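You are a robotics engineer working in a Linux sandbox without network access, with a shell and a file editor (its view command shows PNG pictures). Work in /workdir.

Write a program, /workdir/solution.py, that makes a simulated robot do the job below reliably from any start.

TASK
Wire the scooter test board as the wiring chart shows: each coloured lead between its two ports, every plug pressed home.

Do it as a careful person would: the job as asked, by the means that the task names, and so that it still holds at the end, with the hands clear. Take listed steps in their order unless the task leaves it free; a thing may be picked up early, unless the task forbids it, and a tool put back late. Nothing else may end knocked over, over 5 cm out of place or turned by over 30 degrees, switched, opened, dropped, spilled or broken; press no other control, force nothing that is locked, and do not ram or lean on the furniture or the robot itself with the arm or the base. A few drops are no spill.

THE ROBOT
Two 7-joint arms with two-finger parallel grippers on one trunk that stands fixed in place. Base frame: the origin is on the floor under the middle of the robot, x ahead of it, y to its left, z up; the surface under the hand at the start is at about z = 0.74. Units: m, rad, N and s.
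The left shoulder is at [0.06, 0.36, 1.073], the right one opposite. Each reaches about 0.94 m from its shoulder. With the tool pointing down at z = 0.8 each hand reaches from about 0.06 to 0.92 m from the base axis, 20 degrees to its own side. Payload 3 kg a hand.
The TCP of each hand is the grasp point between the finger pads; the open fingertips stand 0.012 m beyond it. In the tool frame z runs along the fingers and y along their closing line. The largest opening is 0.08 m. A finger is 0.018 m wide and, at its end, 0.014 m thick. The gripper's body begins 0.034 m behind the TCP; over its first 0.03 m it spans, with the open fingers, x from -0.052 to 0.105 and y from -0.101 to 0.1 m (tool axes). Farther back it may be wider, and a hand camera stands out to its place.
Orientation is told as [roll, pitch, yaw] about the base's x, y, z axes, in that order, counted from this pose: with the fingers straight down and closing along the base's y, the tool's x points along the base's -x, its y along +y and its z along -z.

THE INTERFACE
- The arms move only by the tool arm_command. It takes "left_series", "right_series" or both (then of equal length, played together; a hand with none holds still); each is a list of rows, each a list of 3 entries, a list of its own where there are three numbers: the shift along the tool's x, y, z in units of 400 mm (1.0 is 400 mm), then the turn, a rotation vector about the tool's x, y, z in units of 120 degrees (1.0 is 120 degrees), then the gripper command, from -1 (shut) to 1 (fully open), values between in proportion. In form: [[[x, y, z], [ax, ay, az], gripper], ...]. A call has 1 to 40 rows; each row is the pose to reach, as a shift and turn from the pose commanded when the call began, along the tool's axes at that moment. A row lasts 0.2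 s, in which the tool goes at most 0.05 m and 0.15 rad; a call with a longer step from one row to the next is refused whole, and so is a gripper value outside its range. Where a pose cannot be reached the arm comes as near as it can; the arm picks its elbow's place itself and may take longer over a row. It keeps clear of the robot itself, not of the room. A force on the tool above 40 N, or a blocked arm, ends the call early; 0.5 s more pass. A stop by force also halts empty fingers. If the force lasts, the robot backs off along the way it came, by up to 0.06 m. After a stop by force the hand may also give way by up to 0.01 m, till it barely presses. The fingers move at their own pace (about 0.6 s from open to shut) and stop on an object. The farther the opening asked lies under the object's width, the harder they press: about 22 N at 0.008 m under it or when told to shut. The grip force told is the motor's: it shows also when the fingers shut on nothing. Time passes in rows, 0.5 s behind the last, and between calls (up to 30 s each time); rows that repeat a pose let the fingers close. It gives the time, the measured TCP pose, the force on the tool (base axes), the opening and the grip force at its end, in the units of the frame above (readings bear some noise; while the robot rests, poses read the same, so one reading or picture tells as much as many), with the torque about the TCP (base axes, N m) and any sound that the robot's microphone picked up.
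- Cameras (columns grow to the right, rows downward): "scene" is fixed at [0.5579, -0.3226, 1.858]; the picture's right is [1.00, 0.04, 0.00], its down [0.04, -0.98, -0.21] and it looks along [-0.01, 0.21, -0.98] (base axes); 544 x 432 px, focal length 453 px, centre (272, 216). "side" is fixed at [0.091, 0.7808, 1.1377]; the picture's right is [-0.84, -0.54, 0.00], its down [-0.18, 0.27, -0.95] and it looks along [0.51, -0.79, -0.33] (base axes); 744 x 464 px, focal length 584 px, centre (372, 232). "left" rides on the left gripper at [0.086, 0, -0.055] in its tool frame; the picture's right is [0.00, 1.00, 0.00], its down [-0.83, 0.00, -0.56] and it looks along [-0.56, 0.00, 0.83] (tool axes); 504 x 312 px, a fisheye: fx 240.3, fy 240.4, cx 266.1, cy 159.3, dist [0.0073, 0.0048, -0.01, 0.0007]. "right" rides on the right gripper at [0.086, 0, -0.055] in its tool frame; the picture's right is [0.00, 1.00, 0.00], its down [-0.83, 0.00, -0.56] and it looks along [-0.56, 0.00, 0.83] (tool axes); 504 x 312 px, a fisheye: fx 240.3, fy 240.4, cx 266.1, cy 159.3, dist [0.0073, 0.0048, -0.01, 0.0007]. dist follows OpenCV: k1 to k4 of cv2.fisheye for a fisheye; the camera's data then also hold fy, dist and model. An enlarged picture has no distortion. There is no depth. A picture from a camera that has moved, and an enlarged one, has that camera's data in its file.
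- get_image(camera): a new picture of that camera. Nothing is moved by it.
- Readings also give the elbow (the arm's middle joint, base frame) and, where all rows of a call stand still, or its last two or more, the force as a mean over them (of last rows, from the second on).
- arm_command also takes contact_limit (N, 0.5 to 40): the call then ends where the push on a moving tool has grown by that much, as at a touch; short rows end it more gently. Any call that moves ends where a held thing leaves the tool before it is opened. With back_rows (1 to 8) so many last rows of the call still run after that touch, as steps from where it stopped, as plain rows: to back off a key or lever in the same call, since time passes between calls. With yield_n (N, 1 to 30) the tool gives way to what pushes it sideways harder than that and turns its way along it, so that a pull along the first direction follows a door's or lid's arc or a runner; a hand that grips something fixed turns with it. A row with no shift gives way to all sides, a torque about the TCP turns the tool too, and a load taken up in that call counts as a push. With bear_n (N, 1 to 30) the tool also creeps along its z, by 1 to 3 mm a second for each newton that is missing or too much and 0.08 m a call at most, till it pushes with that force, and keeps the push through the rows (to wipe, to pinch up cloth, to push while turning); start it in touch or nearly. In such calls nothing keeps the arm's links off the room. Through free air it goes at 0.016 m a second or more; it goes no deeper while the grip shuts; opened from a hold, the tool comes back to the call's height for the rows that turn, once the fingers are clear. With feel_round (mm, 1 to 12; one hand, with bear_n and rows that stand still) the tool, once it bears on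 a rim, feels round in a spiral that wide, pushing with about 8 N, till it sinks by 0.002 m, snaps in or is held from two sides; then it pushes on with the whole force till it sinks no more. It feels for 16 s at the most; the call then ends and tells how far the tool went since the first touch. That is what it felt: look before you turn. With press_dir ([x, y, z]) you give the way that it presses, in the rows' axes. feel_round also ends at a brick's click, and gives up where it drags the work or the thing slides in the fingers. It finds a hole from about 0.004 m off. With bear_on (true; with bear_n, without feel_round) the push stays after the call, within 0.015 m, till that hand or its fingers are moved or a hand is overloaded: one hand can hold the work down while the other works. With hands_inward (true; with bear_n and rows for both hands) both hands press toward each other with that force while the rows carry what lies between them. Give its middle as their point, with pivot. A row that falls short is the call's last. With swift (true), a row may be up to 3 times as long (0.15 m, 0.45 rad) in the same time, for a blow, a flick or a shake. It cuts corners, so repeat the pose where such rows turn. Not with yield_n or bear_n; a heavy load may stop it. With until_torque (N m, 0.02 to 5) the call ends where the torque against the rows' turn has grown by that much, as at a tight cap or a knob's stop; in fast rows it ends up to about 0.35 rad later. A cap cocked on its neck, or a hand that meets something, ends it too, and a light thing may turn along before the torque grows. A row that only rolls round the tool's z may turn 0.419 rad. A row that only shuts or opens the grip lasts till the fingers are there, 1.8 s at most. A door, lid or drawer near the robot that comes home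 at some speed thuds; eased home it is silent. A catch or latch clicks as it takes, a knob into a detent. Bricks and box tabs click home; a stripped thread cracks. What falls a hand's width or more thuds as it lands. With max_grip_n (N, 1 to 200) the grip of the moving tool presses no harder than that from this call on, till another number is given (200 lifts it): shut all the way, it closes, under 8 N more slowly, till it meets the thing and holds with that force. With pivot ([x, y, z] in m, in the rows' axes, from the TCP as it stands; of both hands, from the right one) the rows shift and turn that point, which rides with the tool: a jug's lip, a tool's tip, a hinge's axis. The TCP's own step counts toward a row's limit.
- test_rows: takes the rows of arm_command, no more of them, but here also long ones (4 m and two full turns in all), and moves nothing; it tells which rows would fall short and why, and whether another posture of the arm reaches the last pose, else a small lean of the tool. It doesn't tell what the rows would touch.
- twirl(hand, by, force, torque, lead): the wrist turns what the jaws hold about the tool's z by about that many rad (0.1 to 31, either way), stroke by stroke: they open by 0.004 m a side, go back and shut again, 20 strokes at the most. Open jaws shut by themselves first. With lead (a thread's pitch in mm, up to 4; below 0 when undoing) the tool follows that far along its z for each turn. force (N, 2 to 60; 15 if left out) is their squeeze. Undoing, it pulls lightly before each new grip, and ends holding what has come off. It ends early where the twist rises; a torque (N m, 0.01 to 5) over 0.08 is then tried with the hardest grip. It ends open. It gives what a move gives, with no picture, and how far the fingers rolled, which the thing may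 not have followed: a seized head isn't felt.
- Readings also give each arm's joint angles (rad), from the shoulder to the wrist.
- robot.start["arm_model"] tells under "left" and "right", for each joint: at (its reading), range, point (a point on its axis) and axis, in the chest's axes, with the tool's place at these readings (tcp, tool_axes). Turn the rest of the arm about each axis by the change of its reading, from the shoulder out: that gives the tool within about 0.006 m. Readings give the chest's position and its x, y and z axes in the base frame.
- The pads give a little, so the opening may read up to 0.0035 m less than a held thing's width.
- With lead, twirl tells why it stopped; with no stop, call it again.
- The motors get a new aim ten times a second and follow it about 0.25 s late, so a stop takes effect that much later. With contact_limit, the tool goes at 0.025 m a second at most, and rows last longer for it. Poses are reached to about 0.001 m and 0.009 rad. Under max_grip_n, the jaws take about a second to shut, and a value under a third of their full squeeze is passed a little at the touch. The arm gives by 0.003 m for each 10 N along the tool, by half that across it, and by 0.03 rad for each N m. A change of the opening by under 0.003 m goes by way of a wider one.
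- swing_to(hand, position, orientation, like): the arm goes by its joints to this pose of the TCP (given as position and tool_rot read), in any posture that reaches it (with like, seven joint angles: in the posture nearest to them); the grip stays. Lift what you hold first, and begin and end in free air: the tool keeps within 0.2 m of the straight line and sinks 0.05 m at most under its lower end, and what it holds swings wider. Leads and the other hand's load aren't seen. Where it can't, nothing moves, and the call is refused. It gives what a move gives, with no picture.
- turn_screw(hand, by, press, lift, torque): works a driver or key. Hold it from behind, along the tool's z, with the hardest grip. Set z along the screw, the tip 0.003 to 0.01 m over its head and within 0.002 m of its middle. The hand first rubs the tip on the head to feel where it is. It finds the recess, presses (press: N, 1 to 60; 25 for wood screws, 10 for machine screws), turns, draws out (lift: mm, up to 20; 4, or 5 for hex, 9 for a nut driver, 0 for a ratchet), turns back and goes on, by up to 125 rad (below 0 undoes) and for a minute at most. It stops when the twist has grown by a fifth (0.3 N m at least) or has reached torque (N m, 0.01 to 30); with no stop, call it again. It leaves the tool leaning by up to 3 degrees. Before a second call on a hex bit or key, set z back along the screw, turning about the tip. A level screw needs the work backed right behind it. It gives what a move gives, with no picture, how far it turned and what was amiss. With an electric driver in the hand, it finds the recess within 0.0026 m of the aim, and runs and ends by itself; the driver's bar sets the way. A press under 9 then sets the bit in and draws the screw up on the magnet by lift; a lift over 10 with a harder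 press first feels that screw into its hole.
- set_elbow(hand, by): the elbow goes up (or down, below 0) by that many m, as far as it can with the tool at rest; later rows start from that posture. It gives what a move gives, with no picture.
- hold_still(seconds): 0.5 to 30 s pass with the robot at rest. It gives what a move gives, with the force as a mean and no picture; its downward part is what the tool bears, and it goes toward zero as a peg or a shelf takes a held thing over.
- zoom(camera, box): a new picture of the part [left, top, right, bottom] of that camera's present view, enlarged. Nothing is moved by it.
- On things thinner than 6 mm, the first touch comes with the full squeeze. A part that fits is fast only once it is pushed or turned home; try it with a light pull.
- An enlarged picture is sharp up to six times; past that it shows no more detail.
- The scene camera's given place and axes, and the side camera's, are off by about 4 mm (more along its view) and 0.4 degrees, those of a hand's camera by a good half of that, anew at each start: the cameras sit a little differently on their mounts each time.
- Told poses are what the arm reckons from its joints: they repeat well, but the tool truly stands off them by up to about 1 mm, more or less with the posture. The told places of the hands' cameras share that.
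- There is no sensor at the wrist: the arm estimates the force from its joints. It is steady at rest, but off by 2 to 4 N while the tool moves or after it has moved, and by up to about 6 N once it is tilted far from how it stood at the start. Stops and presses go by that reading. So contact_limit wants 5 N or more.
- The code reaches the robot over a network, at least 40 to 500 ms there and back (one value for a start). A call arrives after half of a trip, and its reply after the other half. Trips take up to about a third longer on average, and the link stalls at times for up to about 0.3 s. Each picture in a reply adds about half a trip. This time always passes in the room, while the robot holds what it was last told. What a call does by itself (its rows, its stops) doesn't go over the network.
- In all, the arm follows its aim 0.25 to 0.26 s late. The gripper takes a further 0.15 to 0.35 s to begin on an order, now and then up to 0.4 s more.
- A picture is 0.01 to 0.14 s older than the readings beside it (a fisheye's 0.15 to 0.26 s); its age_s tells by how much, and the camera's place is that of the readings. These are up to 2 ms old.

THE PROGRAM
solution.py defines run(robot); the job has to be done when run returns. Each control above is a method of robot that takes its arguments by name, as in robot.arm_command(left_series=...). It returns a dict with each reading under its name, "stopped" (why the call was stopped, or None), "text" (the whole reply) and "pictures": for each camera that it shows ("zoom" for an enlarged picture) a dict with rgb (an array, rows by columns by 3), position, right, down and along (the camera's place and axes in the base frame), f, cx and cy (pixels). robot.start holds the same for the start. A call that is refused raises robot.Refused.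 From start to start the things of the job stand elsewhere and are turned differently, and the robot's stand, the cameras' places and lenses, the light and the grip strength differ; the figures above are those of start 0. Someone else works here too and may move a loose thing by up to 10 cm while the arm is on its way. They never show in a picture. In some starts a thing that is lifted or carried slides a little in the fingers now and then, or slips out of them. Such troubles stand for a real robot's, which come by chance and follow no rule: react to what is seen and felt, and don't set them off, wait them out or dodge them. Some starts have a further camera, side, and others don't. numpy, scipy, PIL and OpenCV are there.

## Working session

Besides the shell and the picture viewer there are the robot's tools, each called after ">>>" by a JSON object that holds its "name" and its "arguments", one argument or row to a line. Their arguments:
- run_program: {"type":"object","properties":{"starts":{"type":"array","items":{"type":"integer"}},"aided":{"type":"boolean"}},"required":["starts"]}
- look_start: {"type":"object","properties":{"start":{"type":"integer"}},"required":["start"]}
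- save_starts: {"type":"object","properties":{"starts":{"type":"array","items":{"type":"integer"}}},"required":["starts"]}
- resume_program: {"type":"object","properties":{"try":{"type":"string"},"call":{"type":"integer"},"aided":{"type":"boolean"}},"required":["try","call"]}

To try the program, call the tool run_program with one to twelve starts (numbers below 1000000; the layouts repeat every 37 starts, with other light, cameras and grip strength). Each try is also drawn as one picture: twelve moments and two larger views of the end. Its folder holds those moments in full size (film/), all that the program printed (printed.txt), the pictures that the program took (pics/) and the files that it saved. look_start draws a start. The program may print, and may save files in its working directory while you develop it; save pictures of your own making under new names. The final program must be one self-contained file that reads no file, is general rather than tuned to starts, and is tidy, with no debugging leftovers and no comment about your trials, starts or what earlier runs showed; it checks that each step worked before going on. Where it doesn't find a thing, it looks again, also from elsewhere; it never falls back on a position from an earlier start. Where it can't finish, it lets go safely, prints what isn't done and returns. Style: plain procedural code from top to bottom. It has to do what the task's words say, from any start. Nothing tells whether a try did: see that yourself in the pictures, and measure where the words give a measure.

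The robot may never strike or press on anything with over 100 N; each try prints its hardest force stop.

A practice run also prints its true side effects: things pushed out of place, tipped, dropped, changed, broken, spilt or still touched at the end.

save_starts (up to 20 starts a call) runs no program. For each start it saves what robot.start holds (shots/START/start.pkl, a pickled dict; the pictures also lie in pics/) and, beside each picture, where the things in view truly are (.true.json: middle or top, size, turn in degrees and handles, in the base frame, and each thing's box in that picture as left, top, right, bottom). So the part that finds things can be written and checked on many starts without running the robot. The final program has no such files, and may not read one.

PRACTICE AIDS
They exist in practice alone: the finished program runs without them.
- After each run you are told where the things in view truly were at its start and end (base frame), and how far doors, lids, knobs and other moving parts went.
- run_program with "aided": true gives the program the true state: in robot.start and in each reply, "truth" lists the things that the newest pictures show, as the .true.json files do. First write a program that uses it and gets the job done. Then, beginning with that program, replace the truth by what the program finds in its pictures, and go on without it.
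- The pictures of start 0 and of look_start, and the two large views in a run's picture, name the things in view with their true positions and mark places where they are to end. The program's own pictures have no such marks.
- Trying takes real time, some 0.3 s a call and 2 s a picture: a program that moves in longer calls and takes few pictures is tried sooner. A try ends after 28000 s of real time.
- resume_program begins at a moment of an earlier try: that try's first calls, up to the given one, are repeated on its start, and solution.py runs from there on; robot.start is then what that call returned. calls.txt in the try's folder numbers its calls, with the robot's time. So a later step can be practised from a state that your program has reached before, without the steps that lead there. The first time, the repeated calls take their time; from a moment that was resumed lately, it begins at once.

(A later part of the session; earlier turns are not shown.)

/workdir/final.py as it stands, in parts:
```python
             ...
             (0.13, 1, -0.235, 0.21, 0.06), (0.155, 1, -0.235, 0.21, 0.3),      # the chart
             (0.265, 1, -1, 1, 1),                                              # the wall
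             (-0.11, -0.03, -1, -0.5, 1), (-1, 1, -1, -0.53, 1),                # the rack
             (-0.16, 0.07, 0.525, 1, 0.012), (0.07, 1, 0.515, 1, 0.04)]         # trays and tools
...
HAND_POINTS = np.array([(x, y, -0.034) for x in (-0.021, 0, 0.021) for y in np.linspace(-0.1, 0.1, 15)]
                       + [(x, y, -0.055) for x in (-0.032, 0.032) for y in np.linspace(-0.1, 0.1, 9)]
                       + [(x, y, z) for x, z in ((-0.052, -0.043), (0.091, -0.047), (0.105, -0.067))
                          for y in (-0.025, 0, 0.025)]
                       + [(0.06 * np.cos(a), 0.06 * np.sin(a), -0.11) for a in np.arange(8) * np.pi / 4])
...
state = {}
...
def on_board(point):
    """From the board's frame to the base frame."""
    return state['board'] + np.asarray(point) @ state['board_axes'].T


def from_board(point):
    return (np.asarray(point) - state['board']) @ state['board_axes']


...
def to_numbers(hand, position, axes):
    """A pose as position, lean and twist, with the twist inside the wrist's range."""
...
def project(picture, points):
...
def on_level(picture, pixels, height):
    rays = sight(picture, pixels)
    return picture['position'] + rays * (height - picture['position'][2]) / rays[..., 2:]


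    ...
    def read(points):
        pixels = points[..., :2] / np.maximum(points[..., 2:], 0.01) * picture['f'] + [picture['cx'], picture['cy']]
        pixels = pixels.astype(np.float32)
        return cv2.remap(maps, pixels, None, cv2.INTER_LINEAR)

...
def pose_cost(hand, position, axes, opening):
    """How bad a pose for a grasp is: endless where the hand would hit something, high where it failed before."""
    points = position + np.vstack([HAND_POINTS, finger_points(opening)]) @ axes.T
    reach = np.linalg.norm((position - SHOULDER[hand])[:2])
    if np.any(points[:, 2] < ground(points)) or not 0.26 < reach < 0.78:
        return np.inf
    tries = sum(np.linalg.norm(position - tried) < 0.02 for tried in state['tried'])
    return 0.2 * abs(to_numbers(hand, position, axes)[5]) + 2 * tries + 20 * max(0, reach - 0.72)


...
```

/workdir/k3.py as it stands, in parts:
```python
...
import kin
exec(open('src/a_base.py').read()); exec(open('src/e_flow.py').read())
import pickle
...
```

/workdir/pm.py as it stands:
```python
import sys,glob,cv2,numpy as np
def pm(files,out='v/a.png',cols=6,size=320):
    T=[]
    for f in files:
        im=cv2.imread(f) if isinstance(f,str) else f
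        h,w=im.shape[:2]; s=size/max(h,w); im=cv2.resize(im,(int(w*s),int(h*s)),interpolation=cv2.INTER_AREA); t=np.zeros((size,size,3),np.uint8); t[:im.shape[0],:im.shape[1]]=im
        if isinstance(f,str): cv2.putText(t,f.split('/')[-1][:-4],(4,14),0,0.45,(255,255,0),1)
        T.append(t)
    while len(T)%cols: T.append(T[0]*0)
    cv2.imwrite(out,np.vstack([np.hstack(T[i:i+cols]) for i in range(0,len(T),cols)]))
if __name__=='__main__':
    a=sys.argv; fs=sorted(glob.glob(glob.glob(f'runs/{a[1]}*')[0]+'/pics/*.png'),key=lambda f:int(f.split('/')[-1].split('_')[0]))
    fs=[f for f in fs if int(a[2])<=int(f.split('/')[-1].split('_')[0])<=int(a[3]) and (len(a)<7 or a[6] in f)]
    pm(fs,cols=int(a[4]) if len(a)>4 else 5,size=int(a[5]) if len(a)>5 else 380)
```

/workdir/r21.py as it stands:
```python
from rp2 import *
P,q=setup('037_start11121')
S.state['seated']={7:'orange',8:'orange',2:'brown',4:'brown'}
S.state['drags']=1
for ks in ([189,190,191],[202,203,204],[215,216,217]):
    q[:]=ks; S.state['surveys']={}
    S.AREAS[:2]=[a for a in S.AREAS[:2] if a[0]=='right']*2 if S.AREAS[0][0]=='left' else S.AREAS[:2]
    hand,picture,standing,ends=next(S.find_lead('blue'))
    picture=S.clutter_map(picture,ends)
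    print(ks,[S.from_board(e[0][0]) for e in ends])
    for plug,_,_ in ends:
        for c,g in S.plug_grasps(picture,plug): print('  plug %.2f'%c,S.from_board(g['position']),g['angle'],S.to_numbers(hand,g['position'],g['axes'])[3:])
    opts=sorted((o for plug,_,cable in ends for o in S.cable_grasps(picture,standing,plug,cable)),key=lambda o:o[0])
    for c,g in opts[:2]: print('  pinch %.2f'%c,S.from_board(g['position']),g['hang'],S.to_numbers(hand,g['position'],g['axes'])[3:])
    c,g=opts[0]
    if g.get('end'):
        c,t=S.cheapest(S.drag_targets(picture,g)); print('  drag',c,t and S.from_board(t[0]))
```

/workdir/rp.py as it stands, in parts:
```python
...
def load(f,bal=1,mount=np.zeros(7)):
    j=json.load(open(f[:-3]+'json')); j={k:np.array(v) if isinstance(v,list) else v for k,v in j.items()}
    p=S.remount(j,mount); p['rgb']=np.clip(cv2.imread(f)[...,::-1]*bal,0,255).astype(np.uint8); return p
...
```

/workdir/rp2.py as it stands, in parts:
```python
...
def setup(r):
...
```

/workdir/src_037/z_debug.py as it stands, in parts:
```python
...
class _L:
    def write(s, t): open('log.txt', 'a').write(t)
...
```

```bash
cd /workdir; cat v/insp37.txt; cat > wl.py <<'E'
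import pickle,glob,numpy as np,final as S
from scipy.spatial.transform import Rotation as R
np.set_printoptions(precision=3,suppress=True,linewidth=200)
rows=[]
for f in sorted(glob.glob('runs/0[123][0-9]*/data.pkl')):
    try: D=pickle.load(open(f,'rb')); S.state.update(board=D['state']['board'],board_axes=D['state']['board_axes'])
    except Exception: continue
    for i,c in enumerate(D['calls']):
        for h in S.HANDS:
            p=np.array(c[h+'_position']); A=R.from_euler('xyz',c[h+'_tool_rot']).as_matrix()@S.TOOL_DOWN
            q=S.from_board(p+S.HAND_POINTS@A.T)
            if S.from_board(p)[2]<0.15: rows.append((q[:,0].max(),q[:,1].min(),f.split('/')[1],i,h,S.from_board(p),np.array(c[h+'_tool_rot']),str(c['stopped'])[:0] + ('STOP40' if 'limit' in str(c['stopped']) else '')))
def top(key,n,cond=lambda r:True):
    seen=set()
    for r in sorted(filter(cond,rows),key=key):
        if (r[2],r[3]//8) in seen: continue
        seen.add((r[2],r[3]//8)); print('  %.3f %.3f'%r[:2],*r[2:])
        if len(seen)>=n: break
print('x'); top(lambda r:-r[0],8)
print('y'); top(lambda r:r[1],8)
print('y at the back'); top(lambda r:r[1],5,lambda r:r[5][0]>0.08)
print('stops'); top(lambda r:0,10,lambda r:r[7])
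E
python3 wl.py; python3 - <<'E'
from rp2 import *
import io,contextlib
with contextlib.redirect_stdout(io.StringIO()): P,q=setup('037_start11121')
p=load(P[191],S.state['balance']['right'],S.state['mount']['right']); s=p['rgb'].shape[0]/450
for px in ((103,346),(445,348),(55,20)): print(px,S.from_board(S.on_level(p,np.array(px)*s,0.7403)))
p=load(P[202],S.state['balance']['right'],S.state['mount']['right']); im=cv2.resize(p['rgb'][...,::-1],None,fx=2,fy=2,interpolation=cv2.INTER_CUBIC).copy()
for x,y,c in ((0.265,-0.53,(0,0,255)),(0.265,-0.5,(0,255,0)),(-0.03,-0.5,(0,255,255)),(0.2,-0.53,(255,255,0))):
    px=(S.project(p,S.on_board([[x,y,z] for z in (-0.024,0.2)]))*2).astype(int); cv2.line(im,*px.tolist(),c,1)
cv2.imwrite('v/a.png',im)
E
```

```text
x
  0.264 -0.494 026_start126 371 right [ 0.173 -0.424  0.053] [ 0.004 -0.262 -0.958] 
  0.252 -0.481 026_start126 376 right [ 0.158 -0.411  0.127] [ 0.    -0.243 -0.983] 
  0.240 -0.445 026_start122 357 right [ 0.141 -0.331 -0.009] [ 0.002 -0.164  1.107] 
  0.228 0.311 014_start56 168 left [0.127 0.396 0.021] [-0.002 -0.171 -2.327] 
  0.227 -0.490 022_start96 748 right [ 0.126 -0.375  0.021] [ 0.005 -0.167  1.578] 
  0.227 0.308 014_start56 167 left [0.127 0.394 0.053] [ 0.004 -0.154 -2.328] 
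  0.219 -0.463 014_start57 152 right [ 0.116 -0.382  0.052] [ 0.    -0.176 -2.262] 
  0.218 -0.457 036_start11107 328 right [ 0.159 -0.353  0.049] [ 0.004  0.    -0.145] 
y
  0.064 -0.531 014_start56 71 right [ 0.005 -0.428 -0.012] [0.002 0.    0.092] 
  0.064 -0.531 014_start56 72 right [ 0.005 -0.428 -0.012] [0.002 0.    0.092] 
  0.173 -0.531 021_start45 317 right [ 0.113 -0.428  0.004] [ 0.     0.002 -0.075] 
  0.173 -0.530 026_start156 315 right [ 0.113 -0.428  0.019] [-0.004  0.002 -0.107] 
  0.039 -0.530 023_start112 115 right [-0.021 -0.425  0.049] [-0.001  0.     0.309] 
  0.078 -0.530 015_start61 357 right [ 0.004 -0.427  0.049] [-0.003  0.     0.47 ] 
  0.168 -0.530 021_start47 326 right [ 0.111 -0.426  0.018] [ 0.    -0.005 -0.248] 
  0.060 -0.530 013_start19 119 right [-0.    -0.429  0.004] [0.007 0.    0.035] 
y at the back
  0.173 -0.531 021_start45 317 right [ 0.113 -0.428  0.004] [ 0.     0.002 -0.075] 
  0.173 -0.530 026_start156 315 right [ 0.113 -0.428  0.019] [-0.004  0.002 -0.107] 
  0.168 -0.530 021_start47 326 right [ 0.111 -0.426  0.018] [ 0.    -0.005 -0.248] 
  0.169 -0.530 021_start47 329 right [ 0.111 -0.425 -0.012] [ 0.     0.005 -0.246] 
  0.165 -0.529 026_start121 328 right [ 0.106 -0.424  0.049] [ 0.005  0.    -0.223] 
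stops
  -0.068 0.289 011_start0 22 left [-0.109  0.39  -0.01 ] [ 0.002 -0.248 -0.049] STOP40
  -0.067 0.290 011_start0 29 left [-0.109  0.391 -0.01 ] [ 0.    -0.241 -0.047] STOP40
  -0.070 0.359 011_start0 169 left [-0.111  0.46  -0.011] [ 0.    -0.248 -0.047] STOP40
  -0.068 0.358 011_start0 176 left [-0.109  0.459 -0.011] [-0.002 -0.244 -0.049] STOP40
  0.058 -0.152 011_start1 15 right [-0.002 -0.052  0.012] [-0.002  0.    -0.003] STOP40
  -0.063 0.293 011_start1 22 left [-0.104  0.395 -0.01 ] [ 0.002 -0.241  0.051] STOP40
  -0.062 0.293 011_start1 29 left [-0.103  0.395 -0.011] [-0.002 -0.244  0.047] STOP40
  -0.062 0.292 011_start1 36 left [-0.103  0.393 -0.01 ] [ 0.    -0.241  0.047] STOP40
  -0.094 0.126 011_start1 61 left [-0.135  0.227 -0.01 ] [-0.002 -0.241  0.049] STOP40
  -0.094 0.127 011_start1 73 left [-0.135  0.228 -0.01 ] [-0.002 -0.241  0.04 ] STOP40
(103, 346) [ 0.2723 -0.4923 -0.024 ]
(445, 348) [ 0.2739 -0.3711 -0.024 ]
(55, 20) [ 0.1353 -0.4908 -0.024 ]
```

View /workdir/v/a.png

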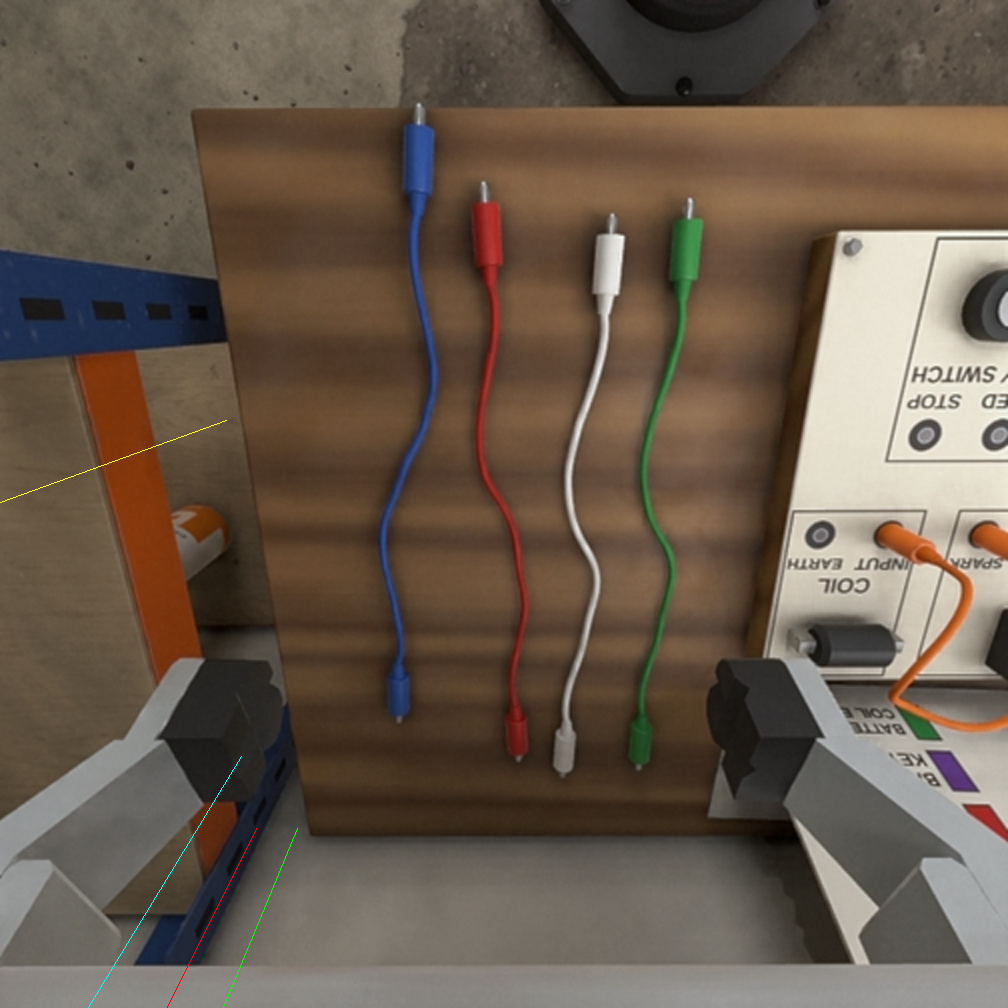

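```bash
cd /workdir; cat v/insp37.txt; python3 - <<'E'
p='src/a_base.py'; s=open(p).read()
a="             (0.265, 1, -1, 1, 1),                                              # the wall\n"
assert a in s
s=s.replace(a,"             (0.242, 1, -1, 1, 1),                                              # the wall, with a margin\n")
open(p,'w').write(s)
p='src/d_pick.py'; s=open(p).read()
a="    return 0.2 * abs(to_numbers(hand, position, axes)[5]) + 2 * tries + 20 * max(0, reach - 0.72)\n"
assert a in s
s=s.replace(a,"    twist = abs(to_numbers(hand, position, axes)[5])\n    return 0.2 * twist + 3 * max(0, twist - 2.4) + 2 * tries + 20 * max(0, reach - 0.72)\n")
open(p,'w').write(s)
E
./final.sh; diff sol_037.py final.py; python3 r21.py | sed -n 10,17p; python3 - <<'E'
import pickle,glob,numpy as np,final as S
from scipy.spatial.transform import Rotation as R
n=m=0
for f in sorted(glob.glob('runs/0[23][0-9]*/data.pkl')):
    try: D=pickle.load(open(f,'rb'))
    except Exception: continue
    for c in D['calls']:
        for h in S.HANDS:
            if c[h+'_position'][2]<0.758 and c[h+'_width']<0.0125:
                n+=1; m+=abs(c[h+'_tool_rot'][2])>2.4
print('table grasps',n,'with a half turn',m)
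E
```

```text
11109 -0.2  0.2 -1.1  0.3 -1.2 -1.9 -1.7 -0.1  0.2 -2.1 -0.2  0.9 -1.0 -0.0 -0.4 -0.4 -1.8 -2.6  min score 0.61
11112 -2.3 -0.9 -1.4 -1.1 -0.6 -1.2 -1.0  1.5 -0.9 -0.6 -0.8 -0.1 -1.6 -1.2 -0.7 -0.5  0.2  0.3  min score 0.54
11114 -1.9  1.0  0.7 -0.8  0.9 -1.5 -1.9  0.8  1.0 -1.5  0.8  0.6 -1.0 -0.5 -0.5 -1.3 -1.6 -1.8  min score 0.61
11115 -2.1  0.2 -1.1 -1.2 -1.0 -0.8 -1.3 -1.9 -1.5 -0.8 -0.5 -0.4 -1.5 -1.5 -1.0 -1.3  0.3  0.2  min score 0.52
11121 -0.7 -0.3 -0.4 -1.2 -2.0  1.7  0.6  1.0 -0.2  0.5 -0.5 -0.8 -1.6 -1.6  1.7  1.0  0.8  0.2  min score 0.62
11123 -0.3  0.9 -0.1 -0.4 -0.4 -0.6 -0.8  1.2 -1.1 -1.7  0.5  0.4 -0.7 -0.5  0.5 -0.4  0.3 -1.4  min score 0.64
11132  1.4  1.3 -0.7 -0.1 -0.8  1.1 -0.4  1.1  0.0 -1.1  1.3  0.8 -0.7  0.1 -0.1 -0.2  0.4  0.3  min score 0.63
11133 -0.0  0.7  0.3 -0.0 -0.1 -1.0 -1.0  1.3 -1.3 -1.4  1.0  0.9  0.0 -0.2  0.4 -1.0 -1.3 -1.2  min score 0.69
11134  0.8  1.5 -1.0 -0.9 -1.2 -1.4 -1.8  0.5 -0.5 -2.0  0.7  1.1 -0.0 -0.6  0.1 -0.1 -0.5 -0.7  min score 0.66
11135 -2.0  0.2 -1.8 -1.4 -1.4 -0.8 -0.9  1.4 -1.1 -1.1  0.3 -0.2 -1.0 -1.3  0.9  0.5  0.4 -1.3  min score 0.66
11136  0.6  0.6  0.2  0.6 -1.1 -1.2 -1.4  1.1 -2.2 -2.0  1.1  0.5 -1.1 -0.3  1.1 -0.2 -1.4 -0.8  min score 0.72
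7423  0.5  0.6  1.1 -1.0 -1.4 -0.6 -1.4 -1.6 -1.7 -1.0  1.0 -0.0 -1.2 -0.9  0.5 -1.1  0.2 -1.3  min score 0.66
unused ['run']
undefined set()
1474 lines; >120: 0 max 120 
keys ['balance', 'board', 'board_axes', 'catches', 'colour', 'doubtful', 'drags', 'hang', 'hold', 'in_hand', 'lens', 'mishaps', 'misses', 'mount', 'opening', 'reply', 'robot', 'seated', 'surveys', 'tried', 'wiring']
55c55
<              (0.265, 1, -1, 1, 1),                                              # the wall
---
>              (0.242, 1, -1, 1, 1),                                              # the wall, with a margin
784c784,785
<     return 0.2 * abs(to_numbers(hand, position, axes)[5]) + 2 * tries + 20 * max(0, reach - 0.72)
---
>     twist = abs(to_numbers(hand, position, axes)[5])
>     return 0.2 * twist + 3 * max(0, twist - 2.4) + 2 * tries + 20 * max(0, reach - 0.72)
[202, 203, 204] [array([-0.1638, -0.3871, -0.018 ]), array([ 0.1551, -0.4184, -0.0171])]
  plug 5.06 [-0.1654 -0.3869 -0.0089] 10 [-0.0157 -0.1999 -0.0785]
  plug 5.14 [-0.1645 -0.387  -0.0098] 3 [-0.0061 -0.0781 -0.0785]
  plug inf [ 0.1562 -0.4184 -0.0094] 10 [0.0063 0.137  3.0957]
  plug inf [ 0.1552 -0.4184 -0.0104] 3 [0.0007 0.0149 3.0957]
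  pinch 0.08 [-0.1114 -0.3932 -0.0115] (0.261, np.float64(90.0)) [ 0.      0.     -0.0261]
  pinch 0.09 [-0.1054 -0.3931 -0.0115] (0.255, np.float64(90.0)) [0.     0.     0.0525]
  drag 3.78937600819648 [-0.1093 -0.3251 -0.0115]
table grasps 664 with a half turn 7
```

```bash
cd /workdir; ls; diff final.py sol_037.py; cmp solution.py sol_037.py && echo same
```

```text
L.sh
ba.py
ba0.pkl
boards.pkl
br.pkl
br.py
build.sh
bz.py
cal0.pkl
cal0.py
cal1.py
ch.py
dd.py
dev
el.py
el2.py
el3.py
fin.py
final.py
final.sh
fm.py
gb.py
gn.py
hs.py
hs2.py
hs3.py
i2.py
i3.pkl
i3.py
i4.py
i5.py
ins.py
insp.pkl
insp.py
insp31.pkl
insp32.pkl
insp37.pkl
j6.py
k2.py
k3.py
k4.py
kin.py
last.sh
mont.py
o1.py
pics
pm.py
pv.py
r21.py
rp.py
rp2.py
rp3.py
rs.py
runs
s221.pkl
sa.py
seq.py
sf.py
shots
sol_023.py
sol_026.py
sol_028.py
sol_031.py
sol_032.py
sol_037.py
solution.py
sp.py
src
src_021
src_022
src_026
src_028
src_032
src_037
st.py
st2.py
start0
t_a.py
t_avg.py
t_b.py
t_c.py
t_cl.py
t_col.py
t_fit.py
t_h.py
t_h2.py
t_i.py
t_p.py
t_q.py
t_r.py
t_s.py
t_t.py
t_w.py
t_wh.py
tp.sh
tq.sh
util.py
v
wl.py
zp.py
55c55
<              (0.242, 1, -1, 1, 1),                                              # the wall, with a margin
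---
>              (0.265, 1, -1, 1, 1),                                              # the wall
784,785c784
<     twist = abs(to_numbers(hand, position, axes)[5])
<     return 0.2 * twist + 3 * max(0, twist - 2.4) + 2 * tries + 20 * max(0, reach - 0.72)
---
>     return 0.2 * abs(to_numbers(hand, position, axes)[5]) + 2 * tries + 20 * max(0, reach - 0.72)
same
```

```bash
cd /workdir; cp final.py solution.py; cp final.py sol_038.py; cp -r src src_038; python3 -c "import ast;ast.parse(open('solution.py').read())"
```

```text
(no output)
```

>>> {"name": "run_program", "arguments": {
  "starts": [11121,11102,11104,11105,11106,11108,11110,11111,11113,11116,11117]
}}

```text
start 11121: the program ran to its end; ended at 1365 s after 725 calls; force stops 0; side effects: none; picture: runs/038_start11121/film.png
truly, at the start (base frame, m): orange patch lead middle [0.648, 0.335, 0.743]; orange plug middle [0.501, 0.343, 0.746], turned -93.0 degrees; orange plug middle [0.795, 0.327, 0.746], turned -93.0 degrees; yellow patch lead middle [0.69, 0.377, 0.743]; yellow plug middle [0.543, 0.373, 0.746], turned -88.0 degrees; yellow plug middle [0.837, 0.381, 0.746], turned -88.0 degrees; purple patch lead middle [0.652, 0.42, 0.743]; purple plug middle [0.505, 0.424, 0.746], turned -92.0 degrees; purple plug middle [0.799, 0.416, 0.746], turned -92.0 degrees; brown patch lead middle [0.7, 0.469, 0.743]; brown plug middle [0.554, 0.482, 0.746], turned -95.0 degrees; brown plug middle [0.847, 0.457, 0.746], turned -95.0 degrees; black patch lead middle [0.638, 0.526, 0.743]; black plug middle [0.492, 0.506, 0.746], turned -82.0 degrees; black plug middle [0.784, 0.546, 0.746], turned -82.0 degrees; green patch lead middle [0.658, -0.182, 0.743]
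truly, at the end (base frame, m): orange patch lead middle [0.692, -0.046, 0.809]; orange plug middle [0.651, -0.064, 0.777], turned -92.0 degrees; orange plug middle [0.652, -0.013, 0.777], turned -97.0 degrees; yellow patch lead middle [0.666, 0.25, 0.812]; yellow plug middle [0.599, 0.252, 0.777], turned -77.0 degrees; yellow plug middle [0.652, 0.26, 0.777], turned -100.0 degrees; purple patch lead middle [0.638, 0.019, 0.823]; purple plug middle [0.598, -0.021, 0.777], turned -91.0 degrees; purple plug middle [0.598, 0.068, 0.777], turned -99.0 degrees; brown patch lead middle [0.691, 0.149, 0.806]; brown plug middle [0.653, 0.098, 0.778], turned -79.0 degrees; brown plug middle [0.652, 0.185, 0.777], turned -92.0 degrees; black patch lead middle [0.662, -0.032, 0.824]; black plug middle [0.598, -0.059, 0.777], turned -93.0 degrees; black plug middle [0.652, 0.024, 0.777], turned -97.0 degrees; green patch lead middle [0.659, -0.034, 0.823]
next_step: a move was stopped: stopped in row 2 (right hand): the arm was blocked (forearm on something outside); the commanded pose is now the measured one
All leads are wired.

start 11102: the program ran to its end; ended at 1196 s after 648 calls; force stops 0; side effects: none; picture: runs/038_start11102/film.png
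truly, at the start (base frame, m): orange patch lead middle [0.612, 0.231, 0.743]; orange plug middle [0.465, 0.222, 0.746], turned -87.0 degrees; orange plug middle [0.759, 0.239, 0.746], turned -87.0 degrees; yellow patch lead middle [0.591, 0.276, 0.743]; yellow plug middle [0.443, 0.272, 0.746], turned -88.0 degrees; yellow plug middle [0.738, 0.279, 0.746], turned -88.0 degrees; purple patch lead middle [0.565, 0.332, 0.743]; purple plug middle [0.418, 0.338, 0.746], turned -92.0 degrees; purple plug middle [0.712, 0.325, 0.746], turned -92.0 degrees; brown patch lead middle [0.6, 0.373, 0.743]; brown plug middle [0.453, 0.374, 0.746], turned -90.0 degrees; brown plug middle [0.747, 0.373, 0.746], turned -90.0 degrees; black patch lead middle [0.536, 0.411, 0.743]; black plug middle [0.389, 0.414, 0.746], turned -91.0 degrees; black plug middle [0.683, 0.408, 0.746], turned -91.0 degrees; green patch lead middle [0.55, -0.268, 0.743]
truly, at the end (base frame, m): orange patch lead middle [0.591, -0.141, 0.807]; orange plug middle [0.552, -0.163, 0.777], turned -84.0 degrees; orange plug middle [0.551, -0.113, 0.777], turned -95.0 degrees; yellow patch lead middle [0.554, 0.138, 0.824]; yellow plug middle [0.497, 0.152, 0.777], turned -85.0 degrees; yellow plug middle [0.551, 0.16, 0.777], turned -100.0 degrees; purple patch lead middle [0.537, -0.08, 0.822]; purple plug middle [0.498, -0.121, 0.777], turned -84.0 degrees; purple plug middle [0.497, -0.032, 0.777], turned -100.0 degrees; brown patch lead middle [0.591, 0.037, 0.807]; brown plug middle [0.552, -0.002, 0.777], turned -93.0 degrees; brown plug middle [0.551, 0.086, 0.777], turned -100.0 degrees; black patch lead middle [0.562, -0.129, 0.823]; black plug middle [0.498, -0.158, 0.777], turned -87.0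 degrees; black plug middle [0.551, -0.076, 0.777], turned -104.0 degrees; green patch lead middle [0.559, -0.134, 0.823]
All leads are wired.

start 11104: the program ran to its end; ended at 1403 s after 766 calls; force stops 0; side effects: none; picture: runs/038_start11104/film.png
truly, at the start (base frame, m): orange patch lead middle [0.758, 0.233, 0.743]; orange plug middle [0.611, 0.221, 0.746], turned -85.0 degrees; orange plug middle [0.904, 0.244, 0.746], turned -85.0 degrees; yellow patch lead middle [0.713, 0.253, 0.743]; yellow plug middle [0.568, 0.239, 0.746], turned -90.0 degrees; yellow plug middle [0.854, 0.294, 0.754], turned -66.0 degrees; purple patch lead middle [0.739, 0.294, 0.743]; purple plug middle [0.592, 0.291, 0.746], turned -89.0 degrees; purple plug middle [0.886, 0.299, 0.746], turned -88.0 degrees; brown patch lead middle [0.75, 0.351, 0.743]; brown plug middle [0.603, 0.363, 0.746], turned -94.0 degrees; brown plug middle [0.897, 0.34, 0.746], turned -94.0 degrees; black patch lead middle [0.759, 0.436, 0.743]; black plug middle [0.613, 0.447, 0.746], turned -94.0 degrees; black plug middle [0.906, 0.426, 0.746], turned -94.0 degrees; green patch lead middle [0.715, -0.27, 0.743]
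truly, at the end (base frame, m): orange patch lead middle [0.744, -0.138, 0.808]; orange plug middle [0.702, -0.163, 0.777], turned -84.0 degrees; orange plug middle [0.702, -0.113, 0.777], turned -97.0 degrees; yellow patch lead middle [0.714, 0.149, 0.808]; yellow plug middle [0.649, 0.152, 0.777], turned -77.0 degrees; yellow plug middle [0.701, 0.16, 0.777], turned -99.0 degrees; purple patch lead middle [0.688, -0.082, 0.823]; purple plug middle [0.648, -0.121, 0.777], turned -86.0 degrees; purple plug middle [0.649, -0.032, 0.777], turned -100.0 degrees; brown patch lead middle [0.738, 0.058, 0.802]; brown plug middle [0.702, -0.002, 0.777], turned -72.0 degrees; brown plug middle [0.702, 0.087, 0.777], turned -95.0 degrees; black patch lead middle [0.71, -0.132, 0.824]; black plug middle [0.648, -0.158, 0.777], turned -87.0 degrees; black plug middle [0.701, -0.076, 0.777], turned -104.0 degrees; green patch lead middle [0.709, -0.134, 0.823]
next_step: the plug is no longer where it was seen
All leads are wired.

start 11105: the program ran to its end; ended at 1243 s after 669 calls; force stops 0; side effects: none; picture: runs/038_start11105/film.png
truly, at the start (base frame, m): orange patch lead middle [0.673, 0.219, 0.743]; orange plug middle [0.526, 0.221, 0.746], turned -91.0 degrees; orange plug middle [0.821, 0.217, 0.746], turned -91.0 degrees; yellow patch lead middle [0.712, 0.287, 0.743]; yellow plug middle [0.565, 0.291, 0.746], turned -92.0 degrees; yellow plug middle [0.859, 0.282, 0.746], turned -91.0 degrees; purple patch lead middle [0.638, 0.313, 0.743]; purple plug middle [0.491, 0.323, 0.746], turned -95.0 degrees; purple plug middle [0.785, 0.309, 0.746], turned -91.0 degrees; brown patch lead middle [0.654, 0.361, 0.743]; brown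 plug middle [0.507, 0.358, 0.746], turned -89.0 degrees; brown plug middle [0.801, 0.365, 0.746], turned -89.0 degrees; black patch lead middle [0.697, 0.413, 0.743]; black plug middle [0.551, 0.428, 0.746], turned -96.0 degrees; black plug middle [0.844, 0.399, 0.746], turned -96.0 degrees; green patch lead middle [0.668, -0.268, 0.743]
truly, at the end (base frame, m): orange patch lead middle [0.69, -0.148, 0.805]; orange plug middle [0.652, -0.163, 0.777], turned -94.0 degrees; orange plug middle [0.651, -0.113, 0.777], turned -98.0 degrees; yellow patch lead middle [0.662, 0.148, 0.801]; yellow plug middle [0.598, 0.152, 0.777], turned -72.0 degrees; yellow plug middle [0.651, 0.16, 0.777], turned -96.0 degrees; purple patch lead middle [0.637, -0.082, 0.822]; purple plug middle [0.598, -0.121, 0.777], turned -92.0 degrees; purple plug middle [0.597, -0.032, 0.777], turned -97.0 degrees; brown patch lead middle [0.69, 0.041, 0.802]; brown plug middle [0.651, -0.001, 0.777], turned -87.0 degrees; brown plug middle [0.651, 0.086, 0.777], turned -99.0 degrees; black patch lead middle [0.661, -0.128, 0.824]; black plug middle [0.597, -0.158, 0.777], turned -89.0 degrees; black plug middle [0.651, -0.076, 0.777], turned -103.0 degrees; green patch lead middle [0.656, -0.129, 0.817]
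All leads are wired.

start 11106: the program ran to its end; ended at 1296 s after 630 calls; force stops 0; side effects: none; picture: runs/038_start11106/film.png
truly, at the start (base frame, m): orange patch lead middle [0.649, 0.117, 0.743]; orange plug middle [0.502, 0.127, 0.746], turned -94.0 degrees; orange plug middle [0.796, 0.106, 0.746], turned -94.0 degrees; yellow patch lead middle [0.607, 0.167, 0.743]; yellow plug middle [0.46, 0.175, 0.746], turned -93.0 degrees; yellow plug middle [0.754, 0.158, 0.746], turned -93.0 degrees; purple patch lead middle [0.659, 0.225, 0.743]; purple plug middle [0.512, 0.229, 0.746], turned -91.0 degrees; purple plug middle [0.806, 0.222, 0.746], turned -91.0 degrees; brown patch lead middle [0.616, 0.273, 0.743]; brown plug middle [0.469, 0.269, 0.746], turned -88.0 degrees; brown plug middle [0.763, 0.277, 0.746], turned -89.0 degrees; black patch lead middle [0.598, 0.357, 0.743]; black plug middle [0.453, 0.333, 0.746], turned -81.0 degrees; black plug middle [0.744, 0.38, 0.746], turned -81.0 degrees; green patch lead middle [0.628, -0.364, 0.743]
truly, at the end (base frame, m): orange patch lead middle [0.644, -0.244, 0.81]; orange plug middle [0.602, -0.264, 0.777], turned -88.0 degrees; orange plug middle [0.602, -0.213, 0.777], turned -101.0 degrees; yellow patch lead middle [0.613, 0.049, 0.812]; yellow plug middle [0.548, 0.052, 0.777], turned -90.0 degrees; yellow plug middle [0.602, 0.061, 0.777], turned -94.0 degrees; purple patch lead middle [0.589, -0.18, 0.822]; purple plug middle [0.548, -0.221, 0.777], turned -103.0 degrees; purple plug middle [0.549, -0.132, 0.777], turned -79.0 degrees; brown patch lead middle [0.641, -0.063, 0.81]; brown plug middle [0.602, -0.102, 0.777], turned -86.0 degrees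; brown plug middle [0.602, -0.014, 0.777], turned -101.0 degrees; black patch lead middle [0.612, -0.23, 0.825]; black plug middle [0.548, -0.258, 0.777], turned -96.0 degrees; black plug middle [0.602, -0.176, 0.777], turned -99.0 degrees; green patch lead middle [0.609, -0.232, 0.822]
All leads are wired.

start 11108: the program ran to its end; ended at 1277 s after 691 calls; force stops 0; side effects: none; picture: runs/038_start11108/film.png
truly, at the start (base frame, m): orange patch lead middle [0.701, 0.13, 0.743]; orange plug middle [0.554, 0.143, 0.746], turned -95.0 degrees; orange plug middle [0.848, 0.117, 0.746], turned -95.0 degrees; yellow patch lead middle [0.639, 0.179, 0.743]; yellow plug middle [0.492, 0.175, 0.746], turned -89.0 degrees; yellow plug middle [0.786, 0.183, 0.746], turned -89.0 degrees; purple patch lead middle [0.698, 0.232, 0.743]; purple plug middle [0.551, 0.23, 0.746], turned -89.0 degrees; purple plug middle [0.845, 0.234, 0.746], turned -89.0 degrees; brown patch lead middle [0.696, 0.279, 0.743]; brown plug middle [0.549, 0.275, 0.746], turned -88.0 degrees; brown plug middle [0.843, 0.283, 0.746], turned -88.0 degrees; black patch lead middle [0.646, 0.342, 0.743]; black plug middle [0.5, 0.323, 0.746], turned -83.0 degrees; black plug middle [0.792, 0.36, 0.746], turned -83.0 degrees; green patch lead middle [0.703, -0.361, 0.743]
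truly, at the end (base frame, m): orange patch lead middle [0.694, -0.244, 0.81]; orange plug middle [0.652, -0.263, 0.777], turned -96.0 degrees; orange plug middle [0.653, -0.213, 0.777], turned -96.0 degrees; yellow patch lead middle [0.663, 0.05, 0.818]; yellow plug middle [0.598, 0.052, 0.777], turned -90.0 degrees; yellow plug middle [0.653, 0.06, 0.777], turned -99.0 degrees; purple patch lead middle [0.638, -0.181, 0.823]; purple plug middle [0.597, -0.221, 0.777], turned -95.0 degrees; purple plug middle [0.599, -0.132, 0.777], turned -95.0 degrees; brown patch lead middle [0.693, -0.066, 0.81]; brown plug middle [0.652, -0.102, 0.777], turned -95.0 degrees; brown plug middle [0.652, -0.013, 0.777], turned -95.0 degrees; black patch lead middle [0.662, -0.233, 0.825]; black plug middle [0.598, -0.258, 0.777], turned -95.0 degrees; black plug middle [0.652, -0.176, 0.777], turned -94.0 degrees; green patch lead middle [0.659, -0.231, 0.821]
All leads are wired.

start 11110: the program ran to its end; ended at 1293 s after 717 calls; force stops 0; side effects: none; picture: runs/038_start11110/film.png
truly, at the start (base frame, m): orange patch lead middle [0.564, 0.278, 0.743]; orange plug middle [0.418, 0.262, 0.746], turned -84.0 degrees; orange plug middle [0.711, 0.294, 0.746], turned -84.0 degrees; yellow patch lead middle [0.546, 0.34, 0.743]; yellow plug middle [0.399, 0.342, 0.746], turned -91.0 degrees; yellow plug middle [0.693, 0.337, 0.746], turned -91.0 degrees; purple patch lead middle [0.569, 0.387, 0.743]; purple plug middle [0.422, 0.385, 0.746], turned -89.0 degrees; purple plug middle [0.716, 0.388, 0.746], turned -89.0 degrees; brown patch lead middle [0.542, 0.423, 0.743]; brown plug middle [0.395, 0.418, 0.746], turned -88.0 degrees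; brown plug middle [0.689, 0.427, 0.746], turned -88.0 degrees; black patch lead middle [0.592, 0.495, 0.743]; black plug middle [0.445, 0.487, 0.746], turned -87.0 degrees; black plug middle [0.739, 0.503, 0.746], turned -87.0 degrees; green patch lead middle [0.545, -0.218, 0.743]
truly, at the end (base frame, m): orange patch lead middle [0.593, -0.097, 0.811]; orange plug middle [0.552, -0.114, 0.777], turned -94.0 degrees; orange plug middle [0.552, -0.063, 0.777], turned -95.0 degrees; yellow patch lead middle [0.563, 0.201, 0.819]; yellow plug middle [0.498, 0.202, 0.777], turned -92.0 degrees; yellow plug middle [0.552, 0.21, 0.777], turned -97.0 degrees; purple patch lead middle [0.539, -0.027, 0.822]; purple plug middle [0.498, -0.071, 0.777], turned -94.0 degrees; purple plug middle [0.499, 0.018, 0.777], turned -97.0 degrees; brown patch lead middle [0.592, 0.083, 0.804]; brown plug middle [0.551, 0.048, 0.777], turned -94.0 degrees; brown plug middle [0.552, 0.137, 0.777], turned -96.0 degrees; black patch lead middle [0.562, -0.073, 0.82]; black plug middle [0.497, -0.109, 0.777], turned -87.0 degrees; black plug middle [0.551, -0.026, 0.777], turned -104.0 degrees; green patch lead middle [0.559, -0.081, 0.821]
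All leads are wired.

start 11111: the program ran to its end; ended at 1240 s after 686 calls; force stops 0; side effects: none; picture: runs/038_start11111/film.png
truly, at the start (base frame, m): orange patch lead middle [0.543, 0.234, 0.743]; orange plug middle [0.396, 0.228, 0.746], turned -88.0 degrees; orange plug middle [0.69, 0.24, 0.746], turned -88.0 degrees; yellow patch lead middle [0.546, 0.284, 0.743]; yellow plug middle [0.399, 0.282, 0.746], turned -89.0 degrees; yellow plug middle [0.693, 0.286, 0.746], turned -89.0 degrees; purple patch lead middle [0.568, 0.318, 0.743]; purple plug middle [0.42, 0.316, 0.746], turned -89.0 degrees; purple plug middle [0.715, 0.32, 0.746], turned -89.0 degrees; brown patch lead middle [0.563, 0.412, 0.744]; brown plug middle [0.429, 0.473, 0.746], turned -116.0 degrees; brown plug middle [0.7, 0.357, 0.746], turned -109.0 degrees; black patch lead middle [0.587, 0.431, 0.743]; black plug middle [0.448, 0.382, 0.746], turned -68.0 degrees; black plug middle [0.729, 0.466, 0.746], turned -80.0 degrees; green patch lead middle [0.61, -0.249, 0.744]
truly, at the end (base frame, m): orange patch lead middle [0.594, -0.138, 0.81]; orange plug middle [0.552, -0.163, 0.777], turned -85.0 degrees; orange plug middle [0.552, -0.113, 0.777], turned -102.0 degrees; yellow patch lead middle [0.558, 0.144, 0.827]; yellow plug middle [0.498, 0.152, 0.777], turned -86.0 degrees; yellow plug middle [0.551, 0.16, 0.777], turned -99.0 degrees; purple patch lead middle [0.538, -0.081, 0.824]; purple plug middle [0.497, -0.121, 0.777], turned -86.0 degrees; purple plug middle [0.499, -0.032, 0.777], turned -99.0 degrees; brown patch lead middle [0.593, 0.038, 0.811]; brown plug middle [0.551, -0.002, 0.777], turned -81.0 degrees;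 brown plug middle [0.552, 0.086, 0.777], turned -103.0 degrees; black patch lead middle [0.564, -0.131, 0.823]; black plug middle [0.498, -0.159, 0.777], turned -85.0 degrees; black plug middle [0.553, -0.076, 0.777], turned -100.0 degrees; green patch lead middle [0.544, -0.138, 0.81]
next_step: the left hand does not reach its aim
All leads are wired.

start 11113: the program ran to its end; ended at 1380 s after 693 calls; force stops 0; side effects: none; picture: runs/038_start11113/film.png
truly, at the start (base frame, m): orange patch lead middle [0.682, 0.136, 0.744]; orange plug middle [0.535, 0.155, 0.746], turned -99.0 degrees; orange plug middle [0.83, 0.136, 0.746], turned -84.0 degrees; yellow patch lead middle [0.667, 0.145, 0.743]; yellow plug middle [0.525, 0.109, 0.746], turned -78.0 degrees; yellow plug middle [0.808, 0.181, 0.746], turned -77.0 degrees; purple patch lead middle [0.673, 0.217, 0.743]; purple plug middle [0.525, 0.215, 0.746], turned -89.0 degrees; purple plug middle [0.82, 0.22, 0.746], turned -89.0 degrees; brown patch lead middle [0.657, 0.253, 0.743]; brown plug middle [0.51, 0.25, 0.746], turned -89.0 degrees; brown plug middle [0.804, 0.255, 0.746], turned -89.0 degrees; black patch lead middle [0.699, 0.335, 0.743]; black plug middle [0.555, 0.306, 0.746], turned -78.0 degrees; black plug middle [0.843, 0.365, 0.746], turned -78.0 degrees; green patch lead middle [0.675, -0.371, 0.743]
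truly, at the end (base frame, m): orange patch lead middle [0.691, -0.245, 0.802]; orange plug middle [0.652, -0.264, 0.777], turned -97.0 degrees; orange plug middle [0.651, -0.213, 0.777], turned -89.0 degrees; yellow patch lead middle [0.662, 0.049, 0.811]; yellow plug middle [0.597, 0.052, 0.777], turned -90.0 degrees; yellow plug middle [0.651, 0.06, 0.777], turned -95.0 degrees; purple patch lead middle [0.63, -0.165, 0.818]; purple plug middle [0.597, -0.221, 0.777], turned -87.0 degrees; purple plug middle [0.598, -0.132, 0.777], turned -98.0 degrees; brown patch lead middle [0.688, -0.061, 0.796]; brown plug middle [0.652, -0.101, 0.777], turned -86.0 degrees; brown plug middle [0.651, -0.014, 0.777], turned -102.0 degrees; black patch lead middle [0.664, -0.223, 0.816]; black plug middle [0.597, -0.258, 0.777], turned -89.0 degrees; black plug middle [0.652, -0.176, 0.777], turned -98.0 degrees; green patch lead middle [0.658, -0.229, 0.813]
All leads are wired.

start 11116: the program ran to its end; ended at 1596 s after 676 calls; force stops 0; side effects: none; picture: runs/038_start11116/film.png
truly, at the start (base frame, m): orange patch lead middle [0.734, 0.175, 0.743]; orange plug middle [0.587, 0.16, 0.746], turned -84.0 degrees; orange plug middle [0.88, 0.19, 0.746], turned -84.0 degrees; yellow patch lead middle [0.738, 0.221, 0.743]; yellow plug middle [0.591, 0.218, 0.746], turned -89.0 degrees; yellow plug middle [0.885, 0.224, 0.746], turned -89.0 degrees; purple patch lead middle [0.713, 0.273, 0.743]; purple plug middle [0.566, 0.262, 0.746], turned -86.0 degrees; purple plug middle [0.86, 0.284, 0.746], turned -86.0 degrees; brown patch lead middle [0.701, 0.329, 0.743]; brown plug middle [0.554, 0.335, 0.746], turned -92.0 degrees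; brown plug middle [0.848, 0.322, 0.746], turned -92.0 degrees; black patch lead middle [0.739, 0.407, 0.743]; black plug middle [0.595, 0.38, 0.746], turned -79.0 degrees; black plug middle [0.884, 0.435, 0.746], turned -79.0 degrees; green patch lead middle [0.708, -0.321, 0.743]
truly, at the end (base frame, m): orange patch lead middle [0.743, -0.194, 0.812]; orange plug middle [0.702, -0.213, 0.777], turned -86.0 degrees; orange plug middle [0.702, -0.163, 0.777], turned -97.0 degrees; yellow patch lead middle [0.715, 0.1, 0.809]; yellow plug middle [0.649, 0.102, 0.777], turned -77.0 degrees; yellow plug middle [0.701, 0.11, 0.777], turned -100.0 degrees; purple patch lead middle [0.689, -0.132, 0.823]; purple plug middle [0.648, -0.171, 0.777], turned -93.0 degrees; purple plug middle [0.649, -0.082, 0.777], turned -98.0 degrees; brown patch lead middle [0.741, -0.016, 0.807]; brown plug middle [0.702, -0.051, 0.777], turned -95.0 degrees; brown plug middle [0.702, 0.036, 0.777], turned -96.0 degrees; black patch lead middle [0.712, -0.181, 0.825]; black plug middle [0.647, -0.209, 0.777], turned -91.0 degrees; black plug middle [0.703, -0.126, 0.777], turned -98.0 degrees; green patch lead middle [0.709, -0.184, 0.824]
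All leads are wired.

start 11117: the program ran to its end; ended at 1272 s after 668 calls; force stops 0; side effects: none; picture: runs/038_start11117/film.png
truly, at the start (base frame, m): orange patch lead middle [0.727, 0.231, 0.743]; orange plug middle [0.58, 0.23, 0.746], turned -90.0 degrees; orange plug middle [0.874, 0.231, 0.746], turned -90.0 degrees; yellow patch lead middle [0.736, 0.275, 0.743]; yellow plug middle [0.588, 0.272, 0.746], turned -89.0 degrees; yellow plug middle [0.883, 0.277, 0.746], turned -89.0 degrees; purple patch lead middle [0.743, 0.324, 0.743]; purple plug middle [0.596, 0.313, 0.746], turned -86.0 degrees; purple plug middle [0.889, 0.336, 0.746], turned -86.0 degrees; brown patch lead middle [0.689, 0.367, 0.743]; brown plug middle [0.542, 0.362, 0.746], turned -88.0 degrees; brown plug middle [0.837, 0.372, 0.746], turned -88.0 degrees; black patch lead middle [0.689, 0.421, 0.743]; black plug middle [0.543, 0.408, 0.746], turned -85.0 degrees; black plug middle [0.836, 0.435, 0.746], turned -85.0 degrees; green patch lead middle [0.733, -0.28, 0.743]
truly, at the end (base frame, m): orange patch lead middle [0.742, -0.141, 0.801]; orange plug middle [0.702, -0.163, 0.777], turned -99.0 degrees; orange plug middle [0.702, -0.113, 0.777], turned -97.0 degrees; yellow patch lead middle [0.711, 0.144, 0.811]; yellow plug middle [0.648, 0.152, 0.777], turned -83.0 degrees; yellow plug middle [0.702, 0.16, 0.777], turned -90.0 degrees; purple patch lead middle [0.682, -0.076, 0.819]; purple plug middle [0.647, -0.12, 0.777], turned -99.0 degrees; purple plug middle [0.647, -0.032, 0.777], turned -98.0 degrees; brown patch lead middle [0.74, 0.044, 0.803]; brown plug middle [0.702, -0.002, 0.777], turned -75.0 degrees;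 brown plug middle [0.701, 0.086, 0.777], turned -94.0 degrees; black patch lead middle [0.701, -0.114, 0.805]; black plug middle [0.647, -0.159, 0.777], turned -94.0 degrees; black plug middle [0.701, -0.076, 0.777], turned -96.0 degrees; green patch lead middle [0.708, -0.131, 0.815]
All leads are wired.
```

```bash
cd /workdir; cat fin.py; python3 fin.py 038; cat insp.py | head -60
```

```text
import sys,glob,cv2
from pm import pm
ims=[]
for d in sorted(glob.glob(f'runs/{sys.argv[1]}_*')):
    fs=sorted(glob.glob(d+'/pics/*zoom*.png'),key=lambda f:int(f.split('/')[-1].split('_')[0]))[-4:]
    for f in (fs[0],fs[2]):
        im=cv2.imread(f); cv2.putText(im,d.split('start')[1]+' '+f.split('/')[-1][:-4],(4,24),0,.8,(255,255,0),2); ims.append(im)
pm(ims,cols=6,size=300)
from rp2 import *
import sys,io,contextlib,pickle
from multiprocessing import Pool
W={'yellow':(0,10),'white':(1,11),'brown':(2,4),'blue':(3,5),'orange':(7,8),'black':(6,17),'red':(12,13),'purple':(14,16),'green':(9,15)}
C={p:c for c,ps in W.items() for p in ps}
def one(r):
    with contextlib.redirect_stdout(io.StringIO()): P,q=setup(r)
    q[:]=sorted(P)[-4:]; out={}
    for hand in S.HANDS:
        pictures=[S.look_at(hand,0,0) for _ in range(2)]
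        for port in range(18):
            if S.PORTS[port,1]*S.SIDE[hand]>0:
                plug,s=S.fit_plug(C[port],pictures,(S.on_board(S.PORTS[port]),-S.Z),S.X,(0.004,0.0005,0.0005),(1,1))
                out[port]=np.r_[(plug[0]-S.on_board(S.PORTS[port]))*1000,s]
    return r,np.array([out[p] for p in range(18)])
if __name__=='__main__':
    ds=[d.split('/')[1] for d in sorted(glob.glob('runs/037_*'))]
    with Pool(2) as pool: R=dict(pool.map(one,ds))
    pickle.dump(R,open('insp37.pkl','wb'))
    for r,a in R.items(): print(r[9:].rjust(4),' '.join('%4.1f'%z for z in a[:,2]),' min score %.2f'%a[:,3].min())
```

```bash
cd /workdir; for s in 11121 11111 11104; do echo == $s; cat runs/038_start$s/printed.txt | tail -5; done; grep -n -i "block\|thud\|stopp" runs/038_start11121/calls.txt | head -20; ls runs/038_start11121
```

```text
== 11121
next_step: a move was stopped: stopped in row 2 (right hand): the arm was blocked (forearm on something outside); the commanded pose is now the measured one
All leads are wired.
== 11111
next_step: the left hand does not reach its aim
All leads are wired.
== 11104
next_step: the plug is no longer where it was seen
All leads are wired.
calls.txt
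film
film.png
pics
printed.txt
solution.py
```

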